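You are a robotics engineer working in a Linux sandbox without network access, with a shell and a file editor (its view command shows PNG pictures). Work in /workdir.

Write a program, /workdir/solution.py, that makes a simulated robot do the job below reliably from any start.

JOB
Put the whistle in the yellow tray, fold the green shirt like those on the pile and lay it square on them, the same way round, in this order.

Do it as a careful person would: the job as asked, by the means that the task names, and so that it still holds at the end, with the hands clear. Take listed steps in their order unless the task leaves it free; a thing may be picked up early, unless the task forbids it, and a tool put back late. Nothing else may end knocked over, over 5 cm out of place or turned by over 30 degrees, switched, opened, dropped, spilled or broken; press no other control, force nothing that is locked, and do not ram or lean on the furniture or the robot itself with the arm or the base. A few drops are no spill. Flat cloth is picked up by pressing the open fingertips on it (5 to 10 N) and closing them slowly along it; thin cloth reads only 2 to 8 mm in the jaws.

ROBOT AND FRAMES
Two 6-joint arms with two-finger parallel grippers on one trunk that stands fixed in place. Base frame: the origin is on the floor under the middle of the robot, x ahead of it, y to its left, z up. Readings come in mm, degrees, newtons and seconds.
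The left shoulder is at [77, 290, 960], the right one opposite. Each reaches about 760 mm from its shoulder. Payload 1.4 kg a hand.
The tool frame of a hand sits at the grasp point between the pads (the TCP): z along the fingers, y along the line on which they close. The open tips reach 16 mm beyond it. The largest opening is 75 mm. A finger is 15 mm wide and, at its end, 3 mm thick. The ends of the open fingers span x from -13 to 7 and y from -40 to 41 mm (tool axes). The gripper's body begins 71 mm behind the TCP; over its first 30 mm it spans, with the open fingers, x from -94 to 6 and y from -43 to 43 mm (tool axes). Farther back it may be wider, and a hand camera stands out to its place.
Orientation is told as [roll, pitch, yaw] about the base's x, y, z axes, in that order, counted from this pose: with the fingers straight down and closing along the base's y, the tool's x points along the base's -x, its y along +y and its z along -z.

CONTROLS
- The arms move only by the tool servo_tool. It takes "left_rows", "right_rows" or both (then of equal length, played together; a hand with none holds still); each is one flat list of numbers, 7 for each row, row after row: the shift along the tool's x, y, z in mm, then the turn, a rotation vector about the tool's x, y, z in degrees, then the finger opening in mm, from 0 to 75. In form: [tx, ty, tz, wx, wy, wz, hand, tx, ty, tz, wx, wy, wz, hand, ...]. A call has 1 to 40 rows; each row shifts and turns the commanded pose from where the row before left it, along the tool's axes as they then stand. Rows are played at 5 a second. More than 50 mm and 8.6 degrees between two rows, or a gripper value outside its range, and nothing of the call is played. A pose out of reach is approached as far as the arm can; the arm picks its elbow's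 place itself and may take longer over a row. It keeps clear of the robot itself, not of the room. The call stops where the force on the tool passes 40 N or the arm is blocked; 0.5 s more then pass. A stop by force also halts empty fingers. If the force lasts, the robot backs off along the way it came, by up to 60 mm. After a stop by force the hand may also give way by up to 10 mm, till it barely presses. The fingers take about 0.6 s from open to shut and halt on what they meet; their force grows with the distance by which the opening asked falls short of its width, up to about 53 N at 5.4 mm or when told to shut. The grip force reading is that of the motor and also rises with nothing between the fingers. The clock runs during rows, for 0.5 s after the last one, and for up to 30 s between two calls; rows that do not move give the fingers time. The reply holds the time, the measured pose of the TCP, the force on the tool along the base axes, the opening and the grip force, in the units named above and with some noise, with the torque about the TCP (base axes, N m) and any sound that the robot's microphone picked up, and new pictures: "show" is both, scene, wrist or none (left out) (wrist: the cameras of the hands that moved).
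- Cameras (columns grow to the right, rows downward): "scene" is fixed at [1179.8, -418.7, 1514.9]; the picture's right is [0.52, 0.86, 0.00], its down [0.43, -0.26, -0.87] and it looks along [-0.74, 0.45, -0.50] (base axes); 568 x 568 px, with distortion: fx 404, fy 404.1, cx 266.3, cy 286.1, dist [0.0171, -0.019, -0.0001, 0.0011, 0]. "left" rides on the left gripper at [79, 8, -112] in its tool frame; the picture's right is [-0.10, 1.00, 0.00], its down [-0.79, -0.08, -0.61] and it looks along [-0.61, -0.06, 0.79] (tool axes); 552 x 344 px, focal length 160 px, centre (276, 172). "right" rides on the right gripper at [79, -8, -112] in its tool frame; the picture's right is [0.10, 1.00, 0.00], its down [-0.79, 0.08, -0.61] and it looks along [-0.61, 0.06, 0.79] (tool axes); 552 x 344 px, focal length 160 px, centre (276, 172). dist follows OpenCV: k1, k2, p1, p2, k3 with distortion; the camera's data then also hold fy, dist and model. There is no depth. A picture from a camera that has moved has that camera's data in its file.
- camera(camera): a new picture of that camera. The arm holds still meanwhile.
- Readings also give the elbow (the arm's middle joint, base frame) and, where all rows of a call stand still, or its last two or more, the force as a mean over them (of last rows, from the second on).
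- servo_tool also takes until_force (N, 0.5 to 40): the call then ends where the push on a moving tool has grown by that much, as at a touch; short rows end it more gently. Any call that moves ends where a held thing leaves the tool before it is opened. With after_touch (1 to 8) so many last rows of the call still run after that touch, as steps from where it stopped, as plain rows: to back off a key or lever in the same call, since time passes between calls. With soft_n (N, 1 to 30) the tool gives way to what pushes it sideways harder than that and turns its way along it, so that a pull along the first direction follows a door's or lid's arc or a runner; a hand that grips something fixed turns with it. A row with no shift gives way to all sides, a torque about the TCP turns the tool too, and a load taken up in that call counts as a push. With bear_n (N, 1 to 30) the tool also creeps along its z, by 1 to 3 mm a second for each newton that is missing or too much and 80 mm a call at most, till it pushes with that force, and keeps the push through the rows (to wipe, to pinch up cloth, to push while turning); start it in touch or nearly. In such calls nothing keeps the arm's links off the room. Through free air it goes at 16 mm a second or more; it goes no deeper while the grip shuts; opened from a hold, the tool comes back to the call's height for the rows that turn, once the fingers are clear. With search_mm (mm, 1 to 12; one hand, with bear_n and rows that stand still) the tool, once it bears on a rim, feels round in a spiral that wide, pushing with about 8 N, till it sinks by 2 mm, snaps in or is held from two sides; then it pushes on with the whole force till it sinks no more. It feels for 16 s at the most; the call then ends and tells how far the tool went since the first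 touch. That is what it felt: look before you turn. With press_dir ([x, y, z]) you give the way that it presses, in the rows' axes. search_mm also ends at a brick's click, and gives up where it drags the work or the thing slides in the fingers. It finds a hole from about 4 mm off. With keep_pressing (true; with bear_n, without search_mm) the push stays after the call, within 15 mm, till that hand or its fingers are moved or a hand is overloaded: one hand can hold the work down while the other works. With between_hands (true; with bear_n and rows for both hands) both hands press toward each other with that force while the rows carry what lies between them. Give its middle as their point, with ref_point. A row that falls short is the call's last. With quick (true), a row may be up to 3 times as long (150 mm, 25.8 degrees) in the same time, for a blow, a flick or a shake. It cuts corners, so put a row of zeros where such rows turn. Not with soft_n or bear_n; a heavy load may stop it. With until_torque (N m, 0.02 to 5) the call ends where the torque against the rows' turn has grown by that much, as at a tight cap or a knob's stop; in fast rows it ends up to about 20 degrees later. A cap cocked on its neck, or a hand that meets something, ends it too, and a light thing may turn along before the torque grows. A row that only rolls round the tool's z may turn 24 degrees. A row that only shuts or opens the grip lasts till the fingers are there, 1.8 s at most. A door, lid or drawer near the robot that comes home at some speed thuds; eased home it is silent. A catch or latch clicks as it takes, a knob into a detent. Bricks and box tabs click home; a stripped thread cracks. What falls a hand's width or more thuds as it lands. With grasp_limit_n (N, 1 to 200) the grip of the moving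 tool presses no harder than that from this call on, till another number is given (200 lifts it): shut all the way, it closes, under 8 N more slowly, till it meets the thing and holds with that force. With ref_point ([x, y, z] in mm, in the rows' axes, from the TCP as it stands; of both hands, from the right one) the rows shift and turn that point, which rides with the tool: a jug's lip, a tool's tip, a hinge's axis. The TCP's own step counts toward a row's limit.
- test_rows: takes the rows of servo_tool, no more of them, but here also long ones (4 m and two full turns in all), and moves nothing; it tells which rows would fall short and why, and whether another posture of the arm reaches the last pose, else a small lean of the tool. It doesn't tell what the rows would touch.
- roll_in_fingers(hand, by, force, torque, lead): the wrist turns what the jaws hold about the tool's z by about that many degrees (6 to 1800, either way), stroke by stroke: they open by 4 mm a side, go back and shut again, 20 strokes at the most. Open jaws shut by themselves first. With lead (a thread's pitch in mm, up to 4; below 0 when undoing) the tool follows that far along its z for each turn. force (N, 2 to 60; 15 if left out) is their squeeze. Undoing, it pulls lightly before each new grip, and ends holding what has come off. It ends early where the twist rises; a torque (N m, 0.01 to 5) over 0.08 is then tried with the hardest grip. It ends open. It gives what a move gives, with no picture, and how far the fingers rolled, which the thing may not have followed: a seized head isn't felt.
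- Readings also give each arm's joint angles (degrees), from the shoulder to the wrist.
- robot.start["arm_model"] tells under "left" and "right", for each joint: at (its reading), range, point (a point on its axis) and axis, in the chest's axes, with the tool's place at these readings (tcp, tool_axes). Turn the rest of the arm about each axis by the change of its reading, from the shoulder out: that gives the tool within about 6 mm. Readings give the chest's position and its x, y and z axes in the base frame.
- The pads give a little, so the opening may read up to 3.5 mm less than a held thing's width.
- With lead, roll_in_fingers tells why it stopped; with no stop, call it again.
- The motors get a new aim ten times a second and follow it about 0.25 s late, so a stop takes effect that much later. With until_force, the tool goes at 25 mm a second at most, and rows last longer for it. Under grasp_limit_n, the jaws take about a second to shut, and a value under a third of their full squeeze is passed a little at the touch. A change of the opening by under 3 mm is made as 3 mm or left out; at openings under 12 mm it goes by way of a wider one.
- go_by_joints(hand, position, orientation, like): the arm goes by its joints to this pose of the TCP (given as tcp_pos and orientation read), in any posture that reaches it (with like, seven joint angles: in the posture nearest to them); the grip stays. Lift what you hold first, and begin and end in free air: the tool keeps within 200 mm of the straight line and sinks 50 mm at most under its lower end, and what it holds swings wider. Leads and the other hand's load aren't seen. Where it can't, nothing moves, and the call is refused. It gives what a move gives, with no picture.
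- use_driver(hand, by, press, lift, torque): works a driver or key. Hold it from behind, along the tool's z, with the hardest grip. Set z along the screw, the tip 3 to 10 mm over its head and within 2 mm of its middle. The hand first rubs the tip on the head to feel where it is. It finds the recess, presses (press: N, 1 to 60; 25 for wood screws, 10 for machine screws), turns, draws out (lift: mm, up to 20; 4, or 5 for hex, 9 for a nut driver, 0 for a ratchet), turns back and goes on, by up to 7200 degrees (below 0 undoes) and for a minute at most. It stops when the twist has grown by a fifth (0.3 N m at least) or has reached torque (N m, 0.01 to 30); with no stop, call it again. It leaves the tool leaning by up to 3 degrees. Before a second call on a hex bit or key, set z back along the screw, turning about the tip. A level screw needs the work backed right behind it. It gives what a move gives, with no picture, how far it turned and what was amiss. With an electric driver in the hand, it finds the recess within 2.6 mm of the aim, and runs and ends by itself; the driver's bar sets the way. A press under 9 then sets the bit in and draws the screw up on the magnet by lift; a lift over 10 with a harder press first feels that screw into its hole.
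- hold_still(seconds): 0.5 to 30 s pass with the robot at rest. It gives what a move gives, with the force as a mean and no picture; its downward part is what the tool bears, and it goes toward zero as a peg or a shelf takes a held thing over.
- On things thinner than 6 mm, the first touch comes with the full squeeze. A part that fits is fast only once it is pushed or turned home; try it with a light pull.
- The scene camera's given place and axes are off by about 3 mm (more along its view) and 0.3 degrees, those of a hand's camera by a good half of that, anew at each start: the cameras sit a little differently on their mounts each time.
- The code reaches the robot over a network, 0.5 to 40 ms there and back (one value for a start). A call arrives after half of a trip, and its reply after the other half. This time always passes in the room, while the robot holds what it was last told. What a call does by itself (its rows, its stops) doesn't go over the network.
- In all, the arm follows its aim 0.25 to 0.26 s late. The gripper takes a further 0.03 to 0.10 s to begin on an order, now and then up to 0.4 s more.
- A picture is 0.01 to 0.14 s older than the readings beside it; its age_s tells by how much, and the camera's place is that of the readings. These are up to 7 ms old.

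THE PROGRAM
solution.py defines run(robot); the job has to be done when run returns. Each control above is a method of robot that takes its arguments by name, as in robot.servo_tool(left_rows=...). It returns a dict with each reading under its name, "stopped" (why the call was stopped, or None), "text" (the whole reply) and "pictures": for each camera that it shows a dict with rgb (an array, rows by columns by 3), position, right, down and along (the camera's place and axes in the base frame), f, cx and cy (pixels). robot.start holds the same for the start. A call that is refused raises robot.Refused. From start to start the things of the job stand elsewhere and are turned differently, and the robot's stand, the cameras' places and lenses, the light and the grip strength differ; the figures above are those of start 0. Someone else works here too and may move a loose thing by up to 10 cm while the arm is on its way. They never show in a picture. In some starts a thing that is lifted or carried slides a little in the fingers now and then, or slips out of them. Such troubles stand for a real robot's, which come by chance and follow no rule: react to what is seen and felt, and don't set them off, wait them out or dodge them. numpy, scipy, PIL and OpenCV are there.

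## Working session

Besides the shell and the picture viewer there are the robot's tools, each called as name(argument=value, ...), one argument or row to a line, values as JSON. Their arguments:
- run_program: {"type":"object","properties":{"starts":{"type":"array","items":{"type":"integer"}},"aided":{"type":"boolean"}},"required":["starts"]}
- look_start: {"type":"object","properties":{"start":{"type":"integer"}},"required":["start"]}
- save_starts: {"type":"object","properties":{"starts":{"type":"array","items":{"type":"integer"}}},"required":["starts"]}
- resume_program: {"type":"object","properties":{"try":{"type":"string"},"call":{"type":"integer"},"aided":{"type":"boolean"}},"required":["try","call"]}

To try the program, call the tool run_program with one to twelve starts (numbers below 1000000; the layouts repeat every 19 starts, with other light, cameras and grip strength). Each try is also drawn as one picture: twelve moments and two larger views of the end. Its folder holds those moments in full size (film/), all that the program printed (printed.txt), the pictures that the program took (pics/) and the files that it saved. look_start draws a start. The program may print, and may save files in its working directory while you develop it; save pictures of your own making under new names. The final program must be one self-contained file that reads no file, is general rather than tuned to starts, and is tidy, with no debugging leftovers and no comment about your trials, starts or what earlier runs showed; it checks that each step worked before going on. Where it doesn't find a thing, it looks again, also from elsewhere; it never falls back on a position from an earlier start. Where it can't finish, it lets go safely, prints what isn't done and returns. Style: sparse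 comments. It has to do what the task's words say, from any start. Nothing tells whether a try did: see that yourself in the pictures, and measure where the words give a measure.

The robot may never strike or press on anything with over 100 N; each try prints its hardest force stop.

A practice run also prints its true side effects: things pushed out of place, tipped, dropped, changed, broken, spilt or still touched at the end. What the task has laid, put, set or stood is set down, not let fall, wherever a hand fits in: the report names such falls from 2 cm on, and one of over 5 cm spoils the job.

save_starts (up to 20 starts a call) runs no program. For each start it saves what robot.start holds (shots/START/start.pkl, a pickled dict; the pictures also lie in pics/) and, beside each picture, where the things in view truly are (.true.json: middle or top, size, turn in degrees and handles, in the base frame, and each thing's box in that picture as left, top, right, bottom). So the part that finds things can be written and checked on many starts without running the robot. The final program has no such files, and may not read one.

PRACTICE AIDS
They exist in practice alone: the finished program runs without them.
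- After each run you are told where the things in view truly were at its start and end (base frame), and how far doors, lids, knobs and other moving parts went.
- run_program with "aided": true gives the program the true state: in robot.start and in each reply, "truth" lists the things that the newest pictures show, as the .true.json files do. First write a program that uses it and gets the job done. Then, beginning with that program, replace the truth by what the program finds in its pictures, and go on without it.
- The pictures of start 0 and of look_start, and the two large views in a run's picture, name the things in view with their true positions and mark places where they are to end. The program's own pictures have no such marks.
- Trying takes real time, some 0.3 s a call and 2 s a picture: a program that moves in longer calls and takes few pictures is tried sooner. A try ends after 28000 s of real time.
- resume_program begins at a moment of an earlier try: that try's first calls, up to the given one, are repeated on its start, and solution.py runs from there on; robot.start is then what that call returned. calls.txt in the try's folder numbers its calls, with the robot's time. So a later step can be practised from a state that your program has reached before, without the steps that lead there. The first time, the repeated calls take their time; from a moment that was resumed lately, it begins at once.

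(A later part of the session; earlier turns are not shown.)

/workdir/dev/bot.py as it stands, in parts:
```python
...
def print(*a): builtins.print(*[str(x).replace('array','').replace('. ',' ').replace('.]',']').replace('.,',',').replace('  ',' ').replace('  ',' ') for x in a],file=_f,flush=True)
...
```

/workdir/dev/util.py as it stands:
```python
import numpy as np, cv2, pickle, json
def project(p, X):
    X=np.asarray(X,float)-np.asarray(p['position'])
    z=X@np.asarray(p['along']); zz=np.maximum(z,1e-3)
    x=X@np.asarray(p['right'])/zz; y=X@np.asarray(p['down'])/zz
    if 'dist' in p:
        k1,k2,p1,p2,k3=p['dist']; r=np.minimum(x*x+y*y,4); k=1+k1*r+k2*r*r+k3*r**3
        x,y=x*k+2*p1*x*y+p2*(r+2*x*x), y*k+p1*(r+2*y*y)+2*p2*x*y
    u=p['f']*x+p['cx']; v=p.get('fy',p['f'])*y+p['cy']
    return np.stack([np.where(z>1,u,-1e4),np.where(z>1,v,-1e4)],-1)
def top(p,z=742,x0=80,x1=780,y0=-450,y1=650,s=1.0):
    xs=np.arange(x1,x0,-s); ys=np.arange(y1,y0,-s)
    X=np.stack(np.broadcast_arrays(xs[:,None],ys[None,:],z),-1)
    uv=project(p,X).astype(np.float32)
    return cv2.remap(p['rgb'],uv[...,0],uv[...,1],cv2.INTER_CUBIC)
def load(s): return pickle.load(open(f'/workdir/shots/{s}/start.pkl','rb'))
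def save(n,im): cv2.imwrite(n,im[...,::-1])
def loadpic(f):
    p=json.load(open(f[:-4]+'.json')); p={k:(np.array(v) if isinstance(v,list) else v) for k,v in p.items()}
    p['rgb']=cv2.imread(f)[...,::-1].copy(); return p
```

```bash
cd /workdir; cat dev/job.py
```

```text
# ---------------------------------------------------------------- the job

HALF_LINE, HALF_GRIP = -52, 130
SIDE_LINE, SIDE_SLANT, SIDE_GRIPS = 97, 3.5, {R: -37, L: 85}
LIFT = (-12, 60), (-75, 225), (-100, 360)
# The hands' way over the pile: v and height, and their changes for each millimetre more that is tucked under.
RAISE = (19, 110, 0, 0), (-7, 226, 0, 0), (84, 340, 1, 0)
TO = (-18, 227, 1, 0), (-79, 175, .5, -.5)
FRO = (-42, 129, .5, -.33), (6, 70, 0, 0), (39, 45, 0, 0), (63, 27, 0, 0)
PILE_SIZE = np.array([199, 180])
RIGHT_EDGE, FOLD_RADIUS = np.array([-84, -87]), 11
PATS = (-74, 60), (-66, -56), (-70, 0), (35, -55), (0, 5), (45, 52)
CLEAR_OF_TRUNK = 175
THINGS = {'green shirt': SHIRT, 'pile': PILE, 'tray': TRAY}


class Job:
    def __init__(self, robot):
        self.robot, self.arms = robot, Arms(robot)
        self.map, self.in_scene, self.fold = {}, {}, None

    # ------------------------------------------------------------ looking

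    def view(self, camera):
        reply = self.robot.camera(camera=camera)
        keep(reply, camera, self.arms)  #DBG
        picture, gain = reply['pictures'][camera], SCENE_GAIN
        if camera in HANDS:
            gain = sensitivity(camera, *self.arms.reading(camera), picture['position'])
        return View(picture, gain, self.arms.errors)

    def look_from(self, hand, tip, wish):
        """The view of this hand's camera, with the other hand parked."""
        places = {**PARKED, hand: np.array(tip, float)}
        end = self.arms.settle(places, {hand: np.array(wish, float), OTHER[hand]: np.zeros(3)})[1]
        self.arms.move({h: [self.arms.rise(h), p - 20 * UP, p] for h, p in places.items()},
                       end=end, grip={L: 75, R: 75}, step=45)
        return self.view(hand)

    def look_at_fold(self):
        return self.look_from(L, self.fold(57, 0, 970), (*-6 * heading(self.fold.yaw + 90), self.fold.yaw))

    def look_at_pile(self):
        pile = self.map[PILE]
        return self.look_from(R, pile(26, 7, 1010), (*-12 * pile.axes[1], pile.yaw + 90))

    def looks(self):
        """Ever more views of the table: from the scene camera, then from above."""
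        self.arms.park()
        yield self.view('scene')
        for h, x, y in ((R, 400, -170), (L, 380, 170), (R, 310, -230)):
            view = self.look_from(h, (x, y, 980), (0, 0, 0))
            yield self.view('scene')
            yield view

    def survey(self):
        """Maps the shirt, the pile and the tray; gives the views that this took."""
        found, views = {}, []
        for view in self.looks():
            views.append(view)
            for model in THINGS.values():
                found[model] = found.get(model) or view.find(model)
            missing = [name for name, model in THINGS.items() if not found[model]]
            if not missing:
                self.map = found
                self.arms.heaps = [(found[PILE].at, 120, PILE_TOP), (found[TRAY].at, 70, RIM)]
                return views
            log('MISSING', missing)  #DBG
        raise Trouble('not found: ' + ', '.join(missing))

    def was_moved(self, model):
        """Puts the map right if the scene camera shows plainly that the thing lies elsewhere now."""
        old, mapped = self.in_scene[model], self.map[model]
        new = self.view('scene').find(model, mapped.at)
        log('again', model.colour, old, new)  #DBG
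        if old is None or new is None or new.fit < .6 * old.fit or norm(new.at - old.at) < 13:
            return False
        log('MOVED')  #DBG
        self.in_scene[model] = new
        self.map[model] = Pose(mapped.at + new.at - old.at, mapped.yaw + new.yaw - old.yaw)
        return True

    def calibrate(self):
        """Looks at the things with all cameras, to find where they and the hands truly are."""
        self.survey()
        for _ in range(3):
            before, pile, shirt = dict(self.map), self.map[PILE], self.map[SHIRT]
            self.fold = Pose((315, max(pile.at[1] + 250, 70)), 30)
            views = [self.look_at_pile(), self.look_from(R, (300, shirt.at[1] - 40, 900), (10, -10, 50)),
                     self.look_at_fold(), self.look_from(L, pile(50, 90, 950), (-35, 0, 0))]
            views += self.survey()
            if all(norm(self.map[model].at - pose.at) < 12 for model, pose in before.items()):
                errors, poses, agreeing = adjust(views, self.map)
                log('calib', errors * 10, *map(int, agreeing))  #DBG
                if min(sum(agreeing[:2]), sum(agreeing[2:4])) > 100:
                    self.arms.errors, self.map = errors, poses
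                    scenes = [View(view.picture, SCENE_GAIN, errors) for view in views if view.gain is SCENE_GAIN]
                    for model, pose in poses.items():
                        self.in_scene[model] = next(filter(None, (s.find(model, pose.at) for s in scenes)), None)
                    return
        raise Trouble('the cameras do not agree on where things are')

    # ------------------------------------------------------------ whistle

    def find_whistle(self, sure_fit):
        """The first find that fits this well, or else the best one of all views."""
        found = []
        for view in self.looks():
            found += filter(None, [view.whistle(self.map[PILE])])
            log('whistle', found)  #DBG
            if found and found[-1].fit > sure_fit:
                break
        if not found:
            raise Trouble('the whistle was not found')
        return max(found, key=lambda p: p.fit)

    def whistle_in_tray(self):
        tray = self.map[TRAY]
        hand = min(HANDS, key=lambda h: norm(tray.at - BASE[h][:2]))
        yaw = bearing(tray.at - BASE[hand][:2])
        view = self.look_from(hand, Pose(tray.at, yaw)(-45, 0, 920), (0, 0, yaw))
        tray, whistle = view.find(TRAY, tray.at) or tray, view.whistle(self.map[PILE], tray.at)
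        shot(view, tray, TABLE + 14, 'tray', (90, 90))  #DBG
        log('in tray?', self.map[TRAY], tray, whistle and [tray.local(whistle(u, 0)) for u in (-8, 30)])  #DBG
        return whistle is not None and all(abs(tray.local(whistle(u, 0))).max() < 48 for u in (-8, 30))

    def strain(self, hand, at, yaws, pitches):
        """The attitudes for each yaw and pitch, and how far they exceed what the arm can do at this place."""
        yaw, pitch = np.meshgrid(yaws, pitches, indexing='ij')
        attitudes = np.dstack([*pitch * heading(yaw + 90), yaw])
        tip = np.append(at + 12 * unit(at - BASE[hand][:2]), TABLE + 6)
        excess = posture(self.arms.base(hand), tip, tool_axes(attitudes), self.arms.heaps)[1]
        return attitudes, dot(excess, excess) + .002 * wrap(yaw - bearing(at - BASE[hand][:2])) ** 2

    def whistle_grasp(self, whistle):
        """A hand and its attitudes at whistle and tray, with one pitch, so that the whistle stays level."""
        turns = np.array([0, 180, -20, 20, 160, 200, 90, -90])
        awkward = np.array([0, 0, 25, 25, 25, 25, 120, 120])[:, None]
        pitches, options = np.arange(-46, 47, 2), []
        for h in HANDS:
            picks, pick_cost = self.strain(h, whistle.at, wrap(whistle.yaw + turns), pitches)
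            drops, drop_cost = self.strain(h, self.map[TRAY].at, np.arange(-150, 151, 10), pitches)
            swing = picks[:, None, :, 2] - drops[:, :, 2]
            cost = (pick_cost + awkward + .02 * pitches ** 2)[:, None] + drop_cost + .004 * swing ** 2
            i, j, k = np.unravel_index(cost.argmin(), cost.shape)
            options.append((cost.min(), h, picks[i, k], drops[j, k], abs(turns[i]) == 90))
        log('grasp', *min(options, key=lambda o: o[0]))  #DBG
        return min(options, key=lambda o: o[0])[1:]

    def close_look(self, hand, whistle):
        """The hand's camera is sure across its line of sight, the map along it."""
        view = self.view(hand)
        seen = view.whistle(self.map[PILE], whistle.at)
        log('seen', seen)  #DBG
        if seen is None or norm(seen.at - whistle.at) > 50:
            return None
        ray = (seen.at - view.eye[:2]) / (view.eye[2] - TABLE - 14)
        at = seen.at - 1.5 * ray * (ray @ (seen.at - whistle.at)) / (1 + 1.5 * ray @ ray)
        return Pose(at, seen.yaw) if norm(at - whistle.at) < 30 else None

    def move_whistle(self, whistle, along):
        """One try; it ends early, with open fingers, if the whistle has been moved or is lost."""
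        arms = self.arms
        for _ in range(2):
            h, pick, drop, lengthwise = self.whistle_grasp(whistle)
            arms.move({h: [arms.rise(h), whistle(0, 0, 880), whistle(0, 0, TABLE + 50)],
                       OTHER[h]: [arms.rise(OTHER[h])] + [PARKED[OTHER[h]]] * 2},
                      end={h: pick, OTHER[h]: np.zeros(3)}, grip={h: 75 if lengthwise else 58}, step=45)
            planned, whistle = whistle, self.close_look(h, whistle)
            if whistle is None:
                return
            if abs(wrap(2 * (whistle.yaw - planned.yaw))) < 60:
                break
        spot = whistle.moved(9 if lengthwise else along, 0)
        arms.move({h: [spot(0, 0, TABLE + z) for z in (45, 25, 6)]}, end={h: pick}, step=15)
        arms.fingers([h], [0] * 3, grasp_limit_n=25)
        level = arms.tip(h)[2]
        log('grasped', arms.tip(h), arms.width(h))  #DBG
        if arms.width(h) > 3:
            arms.move({h: [arms.tip(h) + 46 * UP]}, end={h: pick})
        for _ in range(3):
            if arms.width(h) < 3:
                break
            target = Pose(self.map[TRAY].at, whistle.yaw + drop[2] - pick[2]).moved(-8, 0)
            arms.move({h: [target(0, 0, level + 46)] * 2}, end={h: drop}, step=30)
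            if not self.was_moved(TRAY) and arms.width(h) > 3:
                arms.move({h: [target(0, 0, level + 5)]}, end={h: drop}, step=15)
                break
        log('placed', arms.tip(h), arms.width(h))  #DBG
        opening = min(75, max(40, arms.width(h) + 22))
        arms.let_go([h], opening, opening)
        arms.fingers([h], [75], grasp_limit_n=200)

    def put_whistle(self):
        for attempt, along in enumerate((4, 4, 9, 0, 6, -3, 12, 3)):
            self.move_whistle(self.find_whistle(.5 + .1 * attempt), along)
            if self.whistle_in_tray():
                return
        raise Trouble('the whistle would not stay in the tray')

    # ------------------------------------------------------------ shirt

    def hover(self, hand, at, yaw, opening):
        """Brings the hand over this place, with both fingertips equally high and the other hand out of its way."""
        arms, other = self.arms, OTHER[hand]
        spot = np.append(at, TABLE + 3)
        places, wish = {hand: spot}, dict(arms.wish)
        if arms.grip[other] == 0:
            places[other] = np.append(arms.tip(other)[:2], TABLE + 16)
        else:
            places[other] = np.array([340, 1.45 * BASE[other][1], 920])
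        options = [arms.settle(places, {**wish, hand: a * UP}, [hand])
                   for a in (wrap(yaw), wrap(yaw + 180)) if abs(wrap(a - bearing(at - BASE[hand][:2]))) < 140]
        arms.move({hand: [spot + 110 * UP, spot + 45 * UP], other: [places[other]] * 2},
                  end=min(options, key=lambda o: o[0])[1], grip={hand: opening}, step=40)
        arms.wish[other] = wish[other]

    def pinch(self, hand, at, force, least):
        """Presses the open fingertips on the cloth below and shuts them, till they hold at least this much."""
        arms, spot = self.arms, np.append(at, TABLE + 3)
        level, opening = arms.wish[hand], arms.grip[hand]
        for attempt, roll in enumerate((0, 0, 5, -5)):
            if attempt:
                opening, force = opening + 4, force + 1
                arms.fingers([hand], [opening] * 3)
            arms.move({hand: [spot + 25 * UP, spot + 10 * UP]}, end={hand: level + np.append(roll * heading(level[2]), 0)})
            down = (arms.axes(hand).T @ -UP).tolist()
            arms.fingers([hand], [opening] * (8 + 4 * attempt), bear_n=force, press_dir=down)
            for _ in range(3):
                arms.fingers([hand], [*range(int(arms.width(hand)) - 3, 11, -4), 0, 0, 0], bear_n=force, press_dir=down)
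                if not arms.reply['stopped']:
                    break
            arms.fingers([hand], [0])
            log('pinch', hand, arms.tip(hand) - spot, arms.attitude(hand), 'w', arms.width(hand))  #DBG
            if arms.width(hand) > (least if attempt < 2 else 1):
                return
        raise Trouble('the fingers did not get hold of the shirt')

    def carry(self, *points, turn=0, lean=None, step=20):
        """Takes both hands through the points, each a place for either hand."""
        wish = {h: w + turn * UP for h, w in self.arms.wish.items()}
        for h in lean or ():
            wish[h][:2] = lean[h]
        self.arms.move({h: [p[h] for p in points] for h in HANDS}, wish, step=step)
        if min(map(self.arms.width, HANDS)) < .8:
            raise Trouble('the shirt slipped out of the fingers')

    def fold_in_half(self):
        """Lifts the shirt across its middle and lays it down with the lower half underneath."""
        def pair(pose, u, height):
            return {L: pose(u, HALF_GRIP, TABLE + height), R: pose(u, -HALF_GRIP, TABLE + height)}

        for _ in range(3):
            line = self.map[SHIRT].moved(HALF_LINE, 0)
            self.hover(R, line(0, -HALF_GRIP), line.yaw + 90, 45)
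            if not (self.was_moved(SHIRT) or self.was_moved(PILE)):
                break
            self.calibrate()
        else:
            raise Trouble('the shirt or the pile keeps being moved')
        self.pinch(R, line(0, -HALF_GRIP), 7, 1.5)
        self.hover(L, line(0, HALF_GRIP), line.yaw + 90, 45)
        self.pinch(L, line(0, HALF_GRIP), 7, 1.5)
        self.carry(pair(line, -10, 60), pair(line, -20, 225), pair(self.fold, 215, 215),
                   turn=self.fold.yaw - line.yaw, lean={L: (0, 0), R: (0, 0)})
        self.carry(*[pair(self.fold, u, z) for u, z in ((205, 190), (175, 150), (90, 70), (30, 32), (0, 12))], step=15)
        log('release', *[self.arms.width(h) for h in HANDS])  #DBG
        self.arms.let_go(HANDS, 44, 75)

    def find_half(self):
        """The emblem of the half-folded shirt, and the u of its fold."""
        view = self.look_at_fold()
        half = view.emblem(TABLE + 15, self.fold.moved(50, 0))
        if half is None:
            raise Trouble('the emblem of the half-folded shirt was not found')
        near, far, _, _ = view.edges(TABLE + 12, half, (-80, -40, 0, 40, 80), (0,))
        shot(view, half, TABLE + 12, 'half', (150, 260), at=(40, 0))  #DBG
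        log('half', half, near, far)  #DBG
        if not 160 < np.median(far - near) < 225:
            raise Trouble('the shirt did not fold in half')
        return half, np.median(near)

    def right_edge_errors(self, goal):
        """How far the near and the far end of the held packet's right edge surely lie left of their places."""
        view, z = self.view('scene'), PILE_TOP + 21
        near, far, right, _ = view.edges(z, goal, (-55, -35, -15), (-60, -45, -30, 10, 25, 40))
        slant = np.hypot(1, goal.local(view.eye[:2])[1] / (view.eye[2] - z))
        errors = np.median(right.reshape(2, 3), 1) + FOLD_RADIUS * (slant - 1) - RIGHT_EDGE
        shot(view, self.map[PILE], PILE_TOP + 18, 'lay%d' % sum(1 for _ in _N), box=True); _N.append(0)  #DBG
        log('edges', near, far, right); report(_K[-1][1], self)  #DBG
        unhidden = errors.max() < 50 and np.median(far - near) > 140
        return errors.clip(-50, 50 if unhidden else 0)

    def lay_on_pile(self, half, fold_u):
        """Lifts the shirt by its left fold line and lays it on the pile to and fro, so that both sides go under."""
        arms, side = self.arms, half.moved(0, SIDE_LINE, SIDE_SLANT)
        grips = {R: SIDE_GRIPS[R] + np.clip(fold_u + 55, -10, 15), L: SIDE_GRIPS[L]}

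        def goal():
            pile = self.map[PILE]
            arms.heaps = [(pile.at, 140, PILE_TOP + 20), (self.map[TRAY].at, 70, RIM)]
            return pile.moved(max(0, CLEAR_OF_TRUNK - min(pile(-99, v)[0] for v in (-75, 75))), 0)

        def path(*points):
            frame = goal().moved(-36 - (fold_u + 55) / 2, 0, -3)
            return [{h: frame(.97 * grips[h], v + dv * s, PILE_TOP + z + dz * s) for h, s in zip((R, L), tuck)}
                    for v, z, dv, dz in points]

        for h, least in ((R, 3), (L, 4.2)):
            self.hover(h, side(grips[h], 0), side.yaw, 55)
            self.pinch(h, side(grips[h], 0), 10, least)
        [self.view(h) for h in (R, L)]; report(_K[-1][1], self)  #DBG
        self.carry(*[{h: side(.97 * u, v, TABLE + z) for h, u in grips.items()} for v, z in LIFT],
                   lean={L: (0, 0), R: (0, 0)})
        tuck, turn = np.array([-14., -3]), goal().yaw - 3 - side.yaw
        lean = {h: -42 * heading(goal().yaw - 3) for h in HANDS}
        for attempt in range(6):
            self.carry(*path(*RAISE[0 if attempt else -1:]), turn=turn, lean={h: .6 * t for h, t in lean.items()})
            turn = 0
            if not attempt and self.was_moved(PILE):
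                self.carry(*path(RAISE[-1]))
            arms.fingers(HANDS, [0] * 3)
            self.carry(*path(*TO), step=12)
            self.carry(*path(*FRO), lean=lean, step=12)
            errors = self.right_edge_errors(goal())
            log('lay', attempt, tuck, errors, *[arms.width(h) for h in HANDS])  #DBG
            if attempt and abs(errors).max() < 4.5 + 2.5 * attempt:
                break
            tuck -= (errors + .3 * errors.mean()) / (1 + .4 * attempt)
            tuck = tuck.mean().clip(-42, 30) + (tuck - tuck.mean()).clip(-14, 14)
        arms.let_go(HANDS, 44, 75)

    def pat_down(self):
        """Presses the corners where the folds cross."""
        arms, pile = self.arms, self.map[PILE]
        arms.move({L: [arms.rise(L), PARKED[L]], R: [arms.rise(R)] * 2}, end={L: np.zeros(3)}, step=45)
        self.view('scene'); report(_K[-1][1], self)  #DBG
        for u, v in PATS:
            spot = pile(u, v, PILE_TOP + 25)
            spot[0] = max(spot[0], BAR_FRONT + 45)
            end = arms.settle({R: spot - 15 * UP}, {R: (pile.yaw + 75) * UP}, [R])[1]
            with suppress(Trouble):
                arms.move({R: [spot + 60 * UP, spot + 25 * UP, spot]}, end=end, grip={R: 20}, step=30)
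                arms.fingers([R], [20] * 15, bear_n=7, press_dir=(arms.axes(R).T @ -UP).tolist())
            log('pat', pile.local(arms.tip(R)[:2]), arms.tip(R)[2])  #DBG
            arms.move({R: [arms.rise(R)]})
            self.view('scene'); report(_K[-1][1], self)  #DBG
            if (u, v) == PATS[1]: shot(self.look_at_pile(), pile, PILE_TOP + 18, 'mid', box=True)  #DBG

    def check_pile(self):
        pile = self.map[PILE]
        view = self.look_at_pile()
        near, far, right, left = view.edges(PILE_TOP + 18, pile, range(-60, 61, 10), range(-60, 61, 10))
        low, high = np.array([near.min(), right.min()]), np.array([far.max(), left.max()])
        top = view.emblem(PILE_TOP + 30, pile.moved(-42, 0))
        shot(view, pile, PILE_TOP + 18, 'end', box=True)  #DBG
        log('end', low, high, high - low, top and (pile.local(top.at), top.yaw - pile.yaw))  #DBG
        if abs(np.array([low + PILE_SIZE / 2, high - PILE_SIZE / 2, high - low - PILE_SIZE])).max() > 25:
            raise Trouble('its edges are not within 25 mm of the pile\'s')
        if top is None or abs(top.yaw - pile.yaw) > 15 or abs(pile.local(top.at)[1] - (low + high)[1] / 2) > 25:
            raise Trouble('its front does not lie in the middle on top')

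    def put_shirt(self):
        self.fold_in_half()
        self.lay_on_pile(*self.find_half())
        self.pat_down()
        self.check_pile()

    def withdraw(self):
        """Sets down whatever is still held and parks the hands."""
        arms = self.arms
        held = [h for h in HANDS if arms.grip[h] == 0]
        try:
            if held:
                tops = {h: max([TABLE] + [top for middle, radius, top in arms.heaps
                                          if norm(arms.tip(h)[:2] - middle) < radius + 20]) for h in held}
                arms.move({h: [np.append(arms.tip(h)[:2], min(arms.tip(h)[2], tops[h] + 20))] for h in held}, step=15)
                arms.let_go(held, 50, 75)
            arms.park()
        except (Trouble, self.robot.Refused):
            arms.fingers(HANDS, [75] * 4)


def run(robot):
    job = Job(robot)
    todo = ['put the whistle in the yellow tray', 'fold the green shirt and lay it square on the pile']
    try:
        job.calibrate()
        log('map', *job.map.values()); compare(job)  #DBG
        job.put_whistle()
        todo.pop(0)
        job.put_shirt()
    except (Trouble, robot.Refused) as trouble:
        print(f'Not done: {"; ".join(todo)} ({trouble})')
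        log('NOT DONE', trouble)  #DBG
    job.withdraw()
    finale(job)  #DBG
```

```bash
cd /workdir; cat dev/x11.py dev/lib.py dev/summ.py dev/ed.py; ls runs | tail -30; for s in 112 114 119; do echo == $s; grep -E "whistle|grasp|seen|placed|in tray|TEXT" runs/019_*$s*/log.txt | head -14; done
```

```text
exec(open('lib.py').read())
for RUN in (16,17,18,19):
  for s in starts(RUN):
    T=open(f'/workdir/runs/{RUN:03d}_start{s}/log.txt').read(); W=truths(s)[3]
    g=lambda m:Pose((float(m[0]),float(m[1])),float(m[2]))
    w=g(re.findall(r' whistle \[?.*?\((\S+) (\S+) (\S+)d f\S+\)\]?\n',T)[-1]); sn=g(re.findall(r'seen \((\S+) (\S+) (\S+)d',T)[-1]); gr=re.findall(r'grasped \[(\S+) (\S+) \S+\] (\S+)',T)[-1]
    print(s,W.local(w.at),'%.0f'%wrap(w.yaw-W.yaw),W.local(sn.at),'%.0f'%wrap(sn.yaw-W.yaw),W.local(np.array([float(gr[0]),float(gr[1])])),gr[2],end=' | ')
import os
_d=os.getcwd(); os.makedirs('/tmp/fake',exist_ok=True); os.chdir('/tmp/fake')
exec(''.join(open('/workdir/dev/'+f+'.py').read() for f in ('geo','dbg','see','arms','cal','job')))
os.chdir(_d)
from util import load,loadpic,save
import json,glob
def things(s): return {t['name']:t for t in json.load(open(f'/workdir/shots/{s%19}/pics/000_scene.true.json'))['things']}
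def truths(s):
    T=things(s); c=np.array(T['green soccer shirt']['own_corners'])[:,:2]; a=bearing(c[0]-c[1])-90
    P=T['folded red soccer shirt']; Y=T.get('yellow tray') or T['tray']; W=T['whistle']
    return Pose((c[0]+c[1])/2+252*heading(a),a),Pose(P['centre'][:2],P['yaw']+90),Pose((Y.get('centre') or Y['top'])[:2],Y['yaw']),Pose(W['centre'][:2],W['yaw'])
def pics(run,s,cam): return sorted(glob.glob(f'/workdir/runs/{run:03d}_start{s}/pics/*_{cam}.png'))
def tool_of(pic,h):
    g=1 if h==L else -1; C=np.array([[-.1*g,.995,0],[-.79,-.08*g,-.61],[-.61,-.06*g,.79]]); U,_,Vt=np.linalg.svd(np.array([pic['right'],pic['down'],pic['along']]).T@C); M=U@Vt
    return pic['position']+M@[-79,-8*g,128],M
import pickle,re
def state(run,s):
    d=f'/workdir/runs/{run:03d}_start{s}'; T=open(d+'/log.txt').read()
    e=np.array([float(x) for x in T.split('calib [')[-1].split(']')[0].split()])/10
    P=[Pose((float(a),float(b)),float(c)) for a,b,c in re.findall(r'\((\S+) (\S+) (\S+)d',T.split(' map ')[1].split('\n')[0])]
    K=pickle.load(open(d+'/keep.pkl','rb')); F=iter(pics(run,s,'scene')[1:]); V=[]
    for k in K:
        if k[0]=='scene': V.append(('scene',lambda f=next(F):View(loadpic(f),SCENE_GAIN,e),k))
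        else: V.append((k[0],lambda k=k:View(dict(k[2],rgb=cv2.imdecode(k[3],1)),sensitivity(k[0],*tool_of(k[2],k[0]),k[2]['position']),e),k))
    return e,P,V,T
def starts(run): return sorted(int(r.split('start')[-1]) for r in glob.glob(f'/workdir/runs/{run:03d}_*'))
import sys,glob,re
for r in sorted(glob.glob(f'/workdir/runs/{int(sys.argv[1]):03d}_*'),key=lambda r:int(r.split('start')[-1])):
    T=open(r+'/log.txt').read(); o=[r.split('start')[-1]]
    o.append('fold_u '+' '.join(x.split()[2] for x in re.findall(r'half \(.*?\) \[(.*?)\]',T)))
    o.append('w '+' '.join(re.findall(r'pinch.* w (\S+)',T)))
    o.append('lays '+' '.join('%s>%s'%x for x in re.findall(r'lay \d (\[.*?\]) (\[.*?\]|None)',T)))
    N=re.findall(r'neck \[(.*?)\] top (\d+)',T); o.append('neck '+'|'.join(n for n,_ in N[1:2]+N[-1:])+' top '+' '.join(t[1:] for _,t in N[1:-1]))
    o+=[x.replace('(','').replace(')','') for x in re.findall(r'end (.*)',T)]
    o+=[x[:90] for x in re.findall(r'(MOVED|MISSING.*|NOT DONE.*|TEXT.*reach.*)',T)]
    if len(re.findall('grasp ',T))>1: o.append('grasps %d'%len(re.findall('grasp ',T)))
    print('; '.join(o))
def sub(f,a,b):
    t=open(f).read(); assert t.count(a)==1,(f,t.count(a),a); open(f,'w').write(t.replace(a,b))
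017_start59
017_start61
017_start62
017_start63
017_start64
017_start68
018_start100
018_start101
018_start102
018_start103
018_start104
018_start105
018_start106
018_start107
018_start108
018_start109
018_start110
018_start111
019_start112
019_start113
019_start114
019_start115
019_start116
019_start117
019_start118
019_start119
019_start120
019_start121
019_start122
019_start123
== 112
t31 whistle [(561 -62 149d f0.65)]
t31 grasp 18.2 right [-11 -19 -31] [-8 -21 -20] False
t35 seen (542 -50 -46d f0.89)
t40 grasped [554 -59 746] 15.1
t44 placed [561 -202 752] 15.1
t51 in tray? (566 -207 9d f0.85) (564 -210 11d f0.76) [([-22, 21]), ([7, -2])]
t128 TEXT right hand out of reach, approached as far as the arm can: row 5 (row 5: the arm would meet the robot's body; short by 3.0 mm and 7.0 degrees)
t129 TEXT right hand out of reach, approached as far as the arm can: row 1 (row 1: the arm would meet the robot's body; short by 3.0 mm and 6.0 degrees)
t130 TEXT right hand out of reach, approached as far as the arm can: row 1 (row 1: the arm would meet the robot's body; short by 4.0 mm and 7.0 degrees)
== 114
t46 whistle [(584 -125 53d f0.52)]
t46 grasp 14.8 right [18 -13 53] [14 -17 40] False
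t50 seen (585 -118 -144d f0.79)
t55 TEXT stopped in row 1 (right hand): the held thing left the tool; the commanded pose is now the measured one
t55 grasped [579 -124 746] 6.0
t59 placed [591 -217 753] 6.0
t66 in tray? (582 -219 4d f0.50) (576 -222 4d f0.77) [([33, 29]), ([8, 0])]
t128 TEXT stopped in row 9 (right hand): the held thing left the tool; the commanded pose is now the measured one
t264 TEXT right hand out of reach, approached as far as the arm can: row 12 (row 12: the arm would meet the robot's body; short by 11.0 mm and 3.0 degrees)
== 119
t30 whistle [(583 -104 -98d f0.78)]
t30 grasp 50.7 right [27 -14 62] [19 -23 40] False
t34 seen (587 -103 -97d f0.82)
t39 grasped [583 -105 745] 6.5
t43 placed [556 -238 751] 6.5
t51 in tray? (552 -245 4d f0.81) (548 -244 4d f0.81) [([22, 27]), ([-3, -2])]
t82 TEXT stopped in row 8 (left hand): the held thing left the tool; the commanded pose is now the measured one
```

```bash
cd /workdir/dev; python x11.py 2>/dev/null | tr '|' '\n' | awk '{printf "%s |", $0} NR%2==0{print ""}'; python - <<'E'
import json
for s in (5,0,17):
    T={t['name']:t for t in json.load(open(f'/workdir/shots/{s}/pics/000_scene.true.json'))['things']}
    print(s,T['whistle'],T.get('yellow tray') or T['tray'])
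E
ls ../runs/019_start119 ../runs/019_start119/pics; cat util.py
```

```text
28 [-18.  -1.] 18 [-8.  4.] 16 [-11.   2.] 21.8  | 33 [2. 8.] 13 [-9.  0.] 14 [-3.  1.] 21.8  |
 41 [-4.  4.] 21 [-13.   2.] 16 [-4.  3.] 21.8  | 46 [-4. -0.] 10 [-9.  1.] 15 [-2.  3.] 21.8  |
 48 [-16.  10.] 5 [ 8. -2.] 7 [-6. -1.] 21.8  | 50 [-12.   0.] 29 [-14.   1.] 21 [-10.   4.] 21.6  |
 51 [-11.  -3.] 15 [-8. -1.] 16 [-6. -0.] 22.1  | 53 [-9.  2.] 19 [-11.  -2.] 17 [-5. -0.] 22.0  |
 54 [3. 2.] 33 [-11.   1.] 19 [-3. 10.] 21.4  | 55 [ 5. 11.] -149 [-13.   2.] 18 [-1. 11.] 21.3  |
 56 [-9.  5.] 12 [-15.  -4.] 17 [-4.  1.] 19.8  | 33 [1. 8.] 13 [-9.  0.] 14 [-3.  1.] 21.8  |
 53 [-9.  2.] 20 [-10.  -1.] 17 [-5.  2.] 21.7  | 55 [ 5. 11.] -149 [-11.   2.] 17 [0. 9.] 21.3  |
 56 [-9.  5.] 12 [-15.  -5.] 17 [-5. -1.] 20.5  | 57 [-9.  2.] 22 [-8.  2.] 17 [-4.  4.] 21.2  |
 58 [-1.  9.] 30 [-12.   3.] 20 [-1.  9.] 21.3  | 59 [-16.  -2.] 22 [-11.   2.] 18 [-9.  1.] 21.8  |
 61 [-6. -1.] 15 [-10.  -5.] 16 [-4. -5.] 21.8  | 62 [-11.   6.] 20 [-8.  0.] 11 [-0.  6.] 55.4  |
 63 [-16.   8.] 6 [-13.   1.] 15 [-9.  0.] 21.7  | 64 [-8. -5.] 16 [-9.  5.] 14 [-8.  5.] 21.7  |
 68 [ 5. -0.] -2 [-15.   6.] 11 [5. 9.] 21.8  | 100 [-8.  5.] 6 [3. 5.] 4 [-4.  9.] 22.1  |
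 101 [-2.  1.] 6 [-11.  -2.] 14 [-1.  1.] 21.4  | 102 [-15.   0.] 23 [-13.   3.] 17 [-10.   4.] 21.6  |
 103 [-9. -3.] 19 [-11.   2.] 18 [-7.  3.] 21.9  | 104 [0. 0.] 1 [-17.   2.] 13 [-4.  2.] 21.6  |
 105 [-17.  -0.] 28 [-9.  4.] 21 [-9.  4.] 21.6  | 106 [-5.  2.] 12 [-11.  -0.] 14 [-3. -1.] 21.9  |
 107 [-12.   7.] 24 [-9.  7.] 20 [-7.  8.] 21.2  | 108 [-10.  -3.] -156 [-5. -2.] 19 [-3.  3.] 20.1  |
 109 [-15.   3.] 12 [-13.  -1.] 14 [-7.  1.] 21.7  | 110 [ 0. -1.] 36 [-5.  2.] 21 [-2.  6.] 21.3  |
 111 [-9.  2.] 14 [-11.   0.] 15 [-4.  4.] 21.8  | 112 [ 8. 16.] -148 [-11.   5.] 17 [ 2. 11.] 15.1  |
 113 [-11.   2.] 14 [-14.  -6.] 18 [-7. -4.] 20.8  | 114 [-10.   7.] -140 [-12.   1.] 23 [-5.  5.] 6.0  |
 115 [-7.  9.] 25 [-14.   3.] 21 [-5. 10.] 22.1  | 116 [-9.  8.] 23 [-12.   2.] 18 [-4.  3.] 21.4  |
 117 [-6.  0.] 15 [-8.  1.] 16 [-1.  2.] 22.0  | 118 [ 8. -9.] 175 [-8. -4.] 13 [ 2. -0.] 21.8  |
 119 [ 3. -3.] 3 [1. 1.] 4 [ 4. -2.] 6.5  | 120 [-8.  4.] 15 [-15.  -0.] 16 [-8.  4.] 21.8  |
 121 [-6.  9.] 28 [-11.   3.] 17 [-3.  5.] 21.3  | 122 [-7.  4.] 20 [-13.  -2.] 17 [-4.  1.] 21.8  |
 123 [-14.   6.] 12 [-10.   3.] 13 [-8.  2.] 22.0  |  |
5 {'name': 'whistle', 'centre': [586.0, -102.0, 749.0], 'size': [55.0, 23.0, 18.0], 'yaw': -101.0, 'tilt': 0, 'foot_top_z': [740.0, 758.0], 'box': [373, 457, 395, 482]} {'name': 'yellow tray', 'centre': [552.0, -244.0, 753.0], 'size': [110.0, 110.0, 26.0], 'yaw': -86.0, 'tilt': 0, 'foot_top_z': [740.0, 766.0], 'box': [271, 462, 360, 548]}
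0 {'name': 'whistle', 'centre': [573.0, -120.0, 749.0], 'size': [55.0, 23.0, 18.0], 'yaw': -167.0, 'tilt': 0, 'foot_top_z': [740.0, 758.0], 'box': [232, 417, 252, 433]} {'name': 'yellow tray', 'centre': [574.0, -224.0, 753.0], 'size': [110.0, 110.0, 26.0], 'yaw': -87.0, 'tilt': 0, 'foot_top_z': [740.0, 766.0], 'box': [172, 413, 235, 472]}
17 {'name': 'whistle', 'centre': [543.0, -62.0, 749.0], 'size': [55.0, 23.0, 18.0], 'yaw': -63.0, 'tilt': 0, 'foot_top_z': [740.0, 758.0], 'box': [198, 347, 210, 357]} {'name': 'yellow tray', 'centre': [563.0, -209.0, 753.0], 'size': [110.0, 110.0, 26.0], 'yaw': -81.0, 'tilt': 0, 'foot_top_z': [740.0, 766.0], 'box': [148, 347, 182, 375]}
../runs/019_start119:
calls.txt
end.png
film
film.png
half.png
keep.pkl
lay0.png
lay1.png
lay2.png
log.txt
mid.png
pics
printed.txt
solution.py
tray.png

../runs/019_start119/pics:
000_left.json
000_left.png
000_right.json
000_right.png
000_scene.json
000_scene.png
002_scene.json
002_scene.png
005_right.json
005_right.png
007_right.json
007_right.png
010_left.json
010_left.png
012_left.json
012_left.png
015_scene.json
015_scene.png
018_scene.json
018_scene.png
020_right.json
020_right.png
027_scene.json
027_scene.png
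035_right.json
035_right.png
038_scene.json
038_scene.png
039_scene.json
039_scene.png
063_left.json
063_left.png
078_right.json
078_right.png
079_left.json
079_left.png
083_scene.json
083_scene.png
088_scene.json
088_scene.png
094_scene.json
094_scene.png
100_scene.json
100_scene.png
106_scene.json
106_scene.png
110_scene.json
110_scene.png
114_scene.json
114_scene.png
116_right.json
116_right.png
120_scene.json
120_scene.png
124_scene.json
124_scene.png
128_scene.json
128_scene.png
132_scene.json
132_scene.png
134_right.json
134_right.png
136_scene.json
136_scene.png
import numpy as np, cv2, pickle, json
def project(p, X):
    X=np.asarray(X,float)-np.asarray(p['position'])
    z=X@np.asarray(p['along']); zz=np.maximum(z,1e-3)
    x=X@np.asarray(p['right'])/zz; y=X@np.asarray(p['down'])/zz
    if 'dist' in p:
        k1,k2,p1,p2,k3=p['dist']; r=np.minimum(x*x+y*y,4); k=1+k1*r+k2*r*r+k3*r**3
        x,y=x*k+2*p1*x*y+p2*(r+2*x*x), y*k+p1*(r+2*y*y)+2*p2*x*y
    u=p['f']*x+p['cx']; v=p.get('fy',p['f'])*y+p['cy']
    return np.stack([np.where(z>1,u,-1e4),np.where(z>1,v,-1e4)],-1)
def top(p,z=742,x0=80,x1=780,y0=-450,y1=650,s=1.0):
    xs=np.arange(x1,x0,-s); ys=np.arange(y1,y0,-s)
    X=np.stack(np.broadcast_arrays(xs[:,None],ys[None,:],z),-1)
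    uv=project(p,X).astype(np.float32)
    return cv2.remap(p['rgb'],uv[...,0],uv[...,1],cv2.INTER_CUBIC)
def load(s): return pickle.load(open(f'/workdir/shots/{s}/start.pkl','rb'))
def save(n,im): cv2.imwrite(n,im[...,::-1])
def loadpic(f):
    p=json.load(open(f[:-4]+'.json')); p={k:(np.array(v) if isinstance(v,list) else v) for k,v in p.items()}
    p['rgb']=cv2.imread(f)[...,::-1].copy(); return p
```

```bash
cd /workdir/dev; cat halves.py res.py x4.py; python - <<'E'
import cv2,numpy as np
rows=[]
for r in ('018_start105','019_start117','019_start115','019_start120'):
    a=cv2.imread(f'../runs/{r}/half.png'); b=cv2.imread(f'../runs/{r}/end.png'); rows.append(np.hstack([a,b]))
cv2.imwrite('t.png',np.vstack([np.hstack(rows[:2]),np.hstack(rows[2:])]))
E
```

```text
import sys,glob,cv2,numpy as np,re
ims=[]
for RUN in map(int,sys.argv[1:]):
  for d in sorted(glob.glob(f'/workdir/runs/{RUN:03d}_*'),key=lambda r:int(r.split('start')[-1])):
    T=open(d+'/log.txt').read(); im=cv2.imread(d+'/half.png')
    if im is None: continue
    im=cv2.resize(im[25:275],(390,188)); p=re.findall(r'pinch \w+ \[.*?\] \[(.*?)\] w (\S+)',T); e=re.findall(r'end \[(.*?)\] \[(.*?)\]',T)
    cv2.putText(im,'%s L%s R%s end%s'%(d.split('start')[-1],p[1][0].split()[2],p[0][0].split()[2],e[0][1].split()[1] if e else ''),(2,14),0,.5,(255,0,255),2); ims.append(im)
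while len(ims)%4: ims.append(ims[0]*0)
cv2.imwrite('t.png',np.vstack([np.hstack(ims[i:i+4]) for i in range(0,len(ims),4)]))
import sys,glob,cv2,numpy as np
# res.py RUN name... : sheet of the pictures that the runs saved
runs=sorted(glob.glob(f'/workdir/runs/{int(sys.argv[1]):03d}_*'),key=lambda r:int(r.split('start')[-1])); cells=[]
for r in runs:
    ims=[]
    for n in sys.argv[2:]:
        im=cv2.imread(f'{r}/{n}.png'); ims.append(im if im is not None else np.zeros((300,520 if n.startswith('half') else 300,3),np.uint8))
    im=np.hstack(ims); cv2.putText(im,r.split('start')[-1],(4,20),0,.7,(255,0,255),2); cells.append(im)
C=max(1,1700//cells[0].shape[1])
while len(cells)%C: cells.append(cells[0]*0)
cv2.imwrite('/workdir/dev/t.png',np.vstack([np.hstack(cells[i:i+C]) for i in range(0,len(cells),C)]))
exec(open('lib.py').read())
import sys
def mask(v,P,col,z):
    us=np.arange(140,-140,-1.); uv=np.dstack(np.meshgrid(us,us,indexing='ij')); X=np.dstack([P.at+uv@P.axes,np.full(uv.shape[:2],z)])
    im=np.float32(cv2.remap(np.ascontiguousarray(v.picture['rgb']),v.pixels(X),None,cv2.INTER_CUBIC))/v.white
    r,g,b=np.moveaxis(im,-1,0)
    m=((g-r)/(g+r+.06)>.15)&((g-b)/(g+b+.06)>.04) if col=='green' else ((r-g)/(r+g+.06)>.18)&(r-g>2*(g-b))
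    m=ndimage.binary_fill_holes(ndimage.binary_closing(ndimage.binary_opening(m,iterations=2),iterations=9))
    l,n=ndimage.label(m); m=l==l[140,140]
    return m,uv
def metrics(m,uv):
    pts=np.float32(uv[m]); (c,wh,a)=cv2.minAreaRect(pts); a=(a+45)%90-45
    q=Pose(c,a).local(pts); out=[]
    for ax,sg in ((0,-1),(0,1),(1,-1),(1,1)):
        e=np.array([(sg*q[abs(q[:,1-ax]-t)<1.5,ax]).max() for t in range(-70,71,5)]); out.append((sg*q[:,ax]).max()-np.median(e))
    hull=cv2.contourArea(cv2.convexHull(pts))
    return len(pts)/(wh[0]+1)/(wh[1]+1),hull/wh[0]/wh[1],a,np.ptp(pts,axis=0),np.array(out)
if __name__=='__main__':
  run=int(sys.argv[1]); acc=[]
  for s in starts(run):
    e,P,V,T=state(run,s); R_=[v for v in V if v[0]=='right']
    m,uv=mask(R_[-1][1](),P[1],'green',798); acc.append(m)
    print(s,'fill %.2f hull %.2f a %.0f'%metrics(m,uv)[:3],*metrics(m,uv)[3:],end='')
    print()
  mp,uv=mask(state(17,33)[2][1][1](),state(17,33)[1][1],'red',775)
  a=np.uint8(255*np.mean(acc,0)); im=cv2.resize(np.dstack([a]*3),None,fx=2,fy=2)
  cv2.drawContours(im,[c*2 for c in cv2.findContours(np.uint8(mp),cv2.RETR_EXTERNAL,cv2.CHAIN_APPROX_NONE)[0]],-1,(255,0,0))
  cv2.rectangle(im,(100,81),(460,479),(0,0,255)); save('t.png',im)
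```

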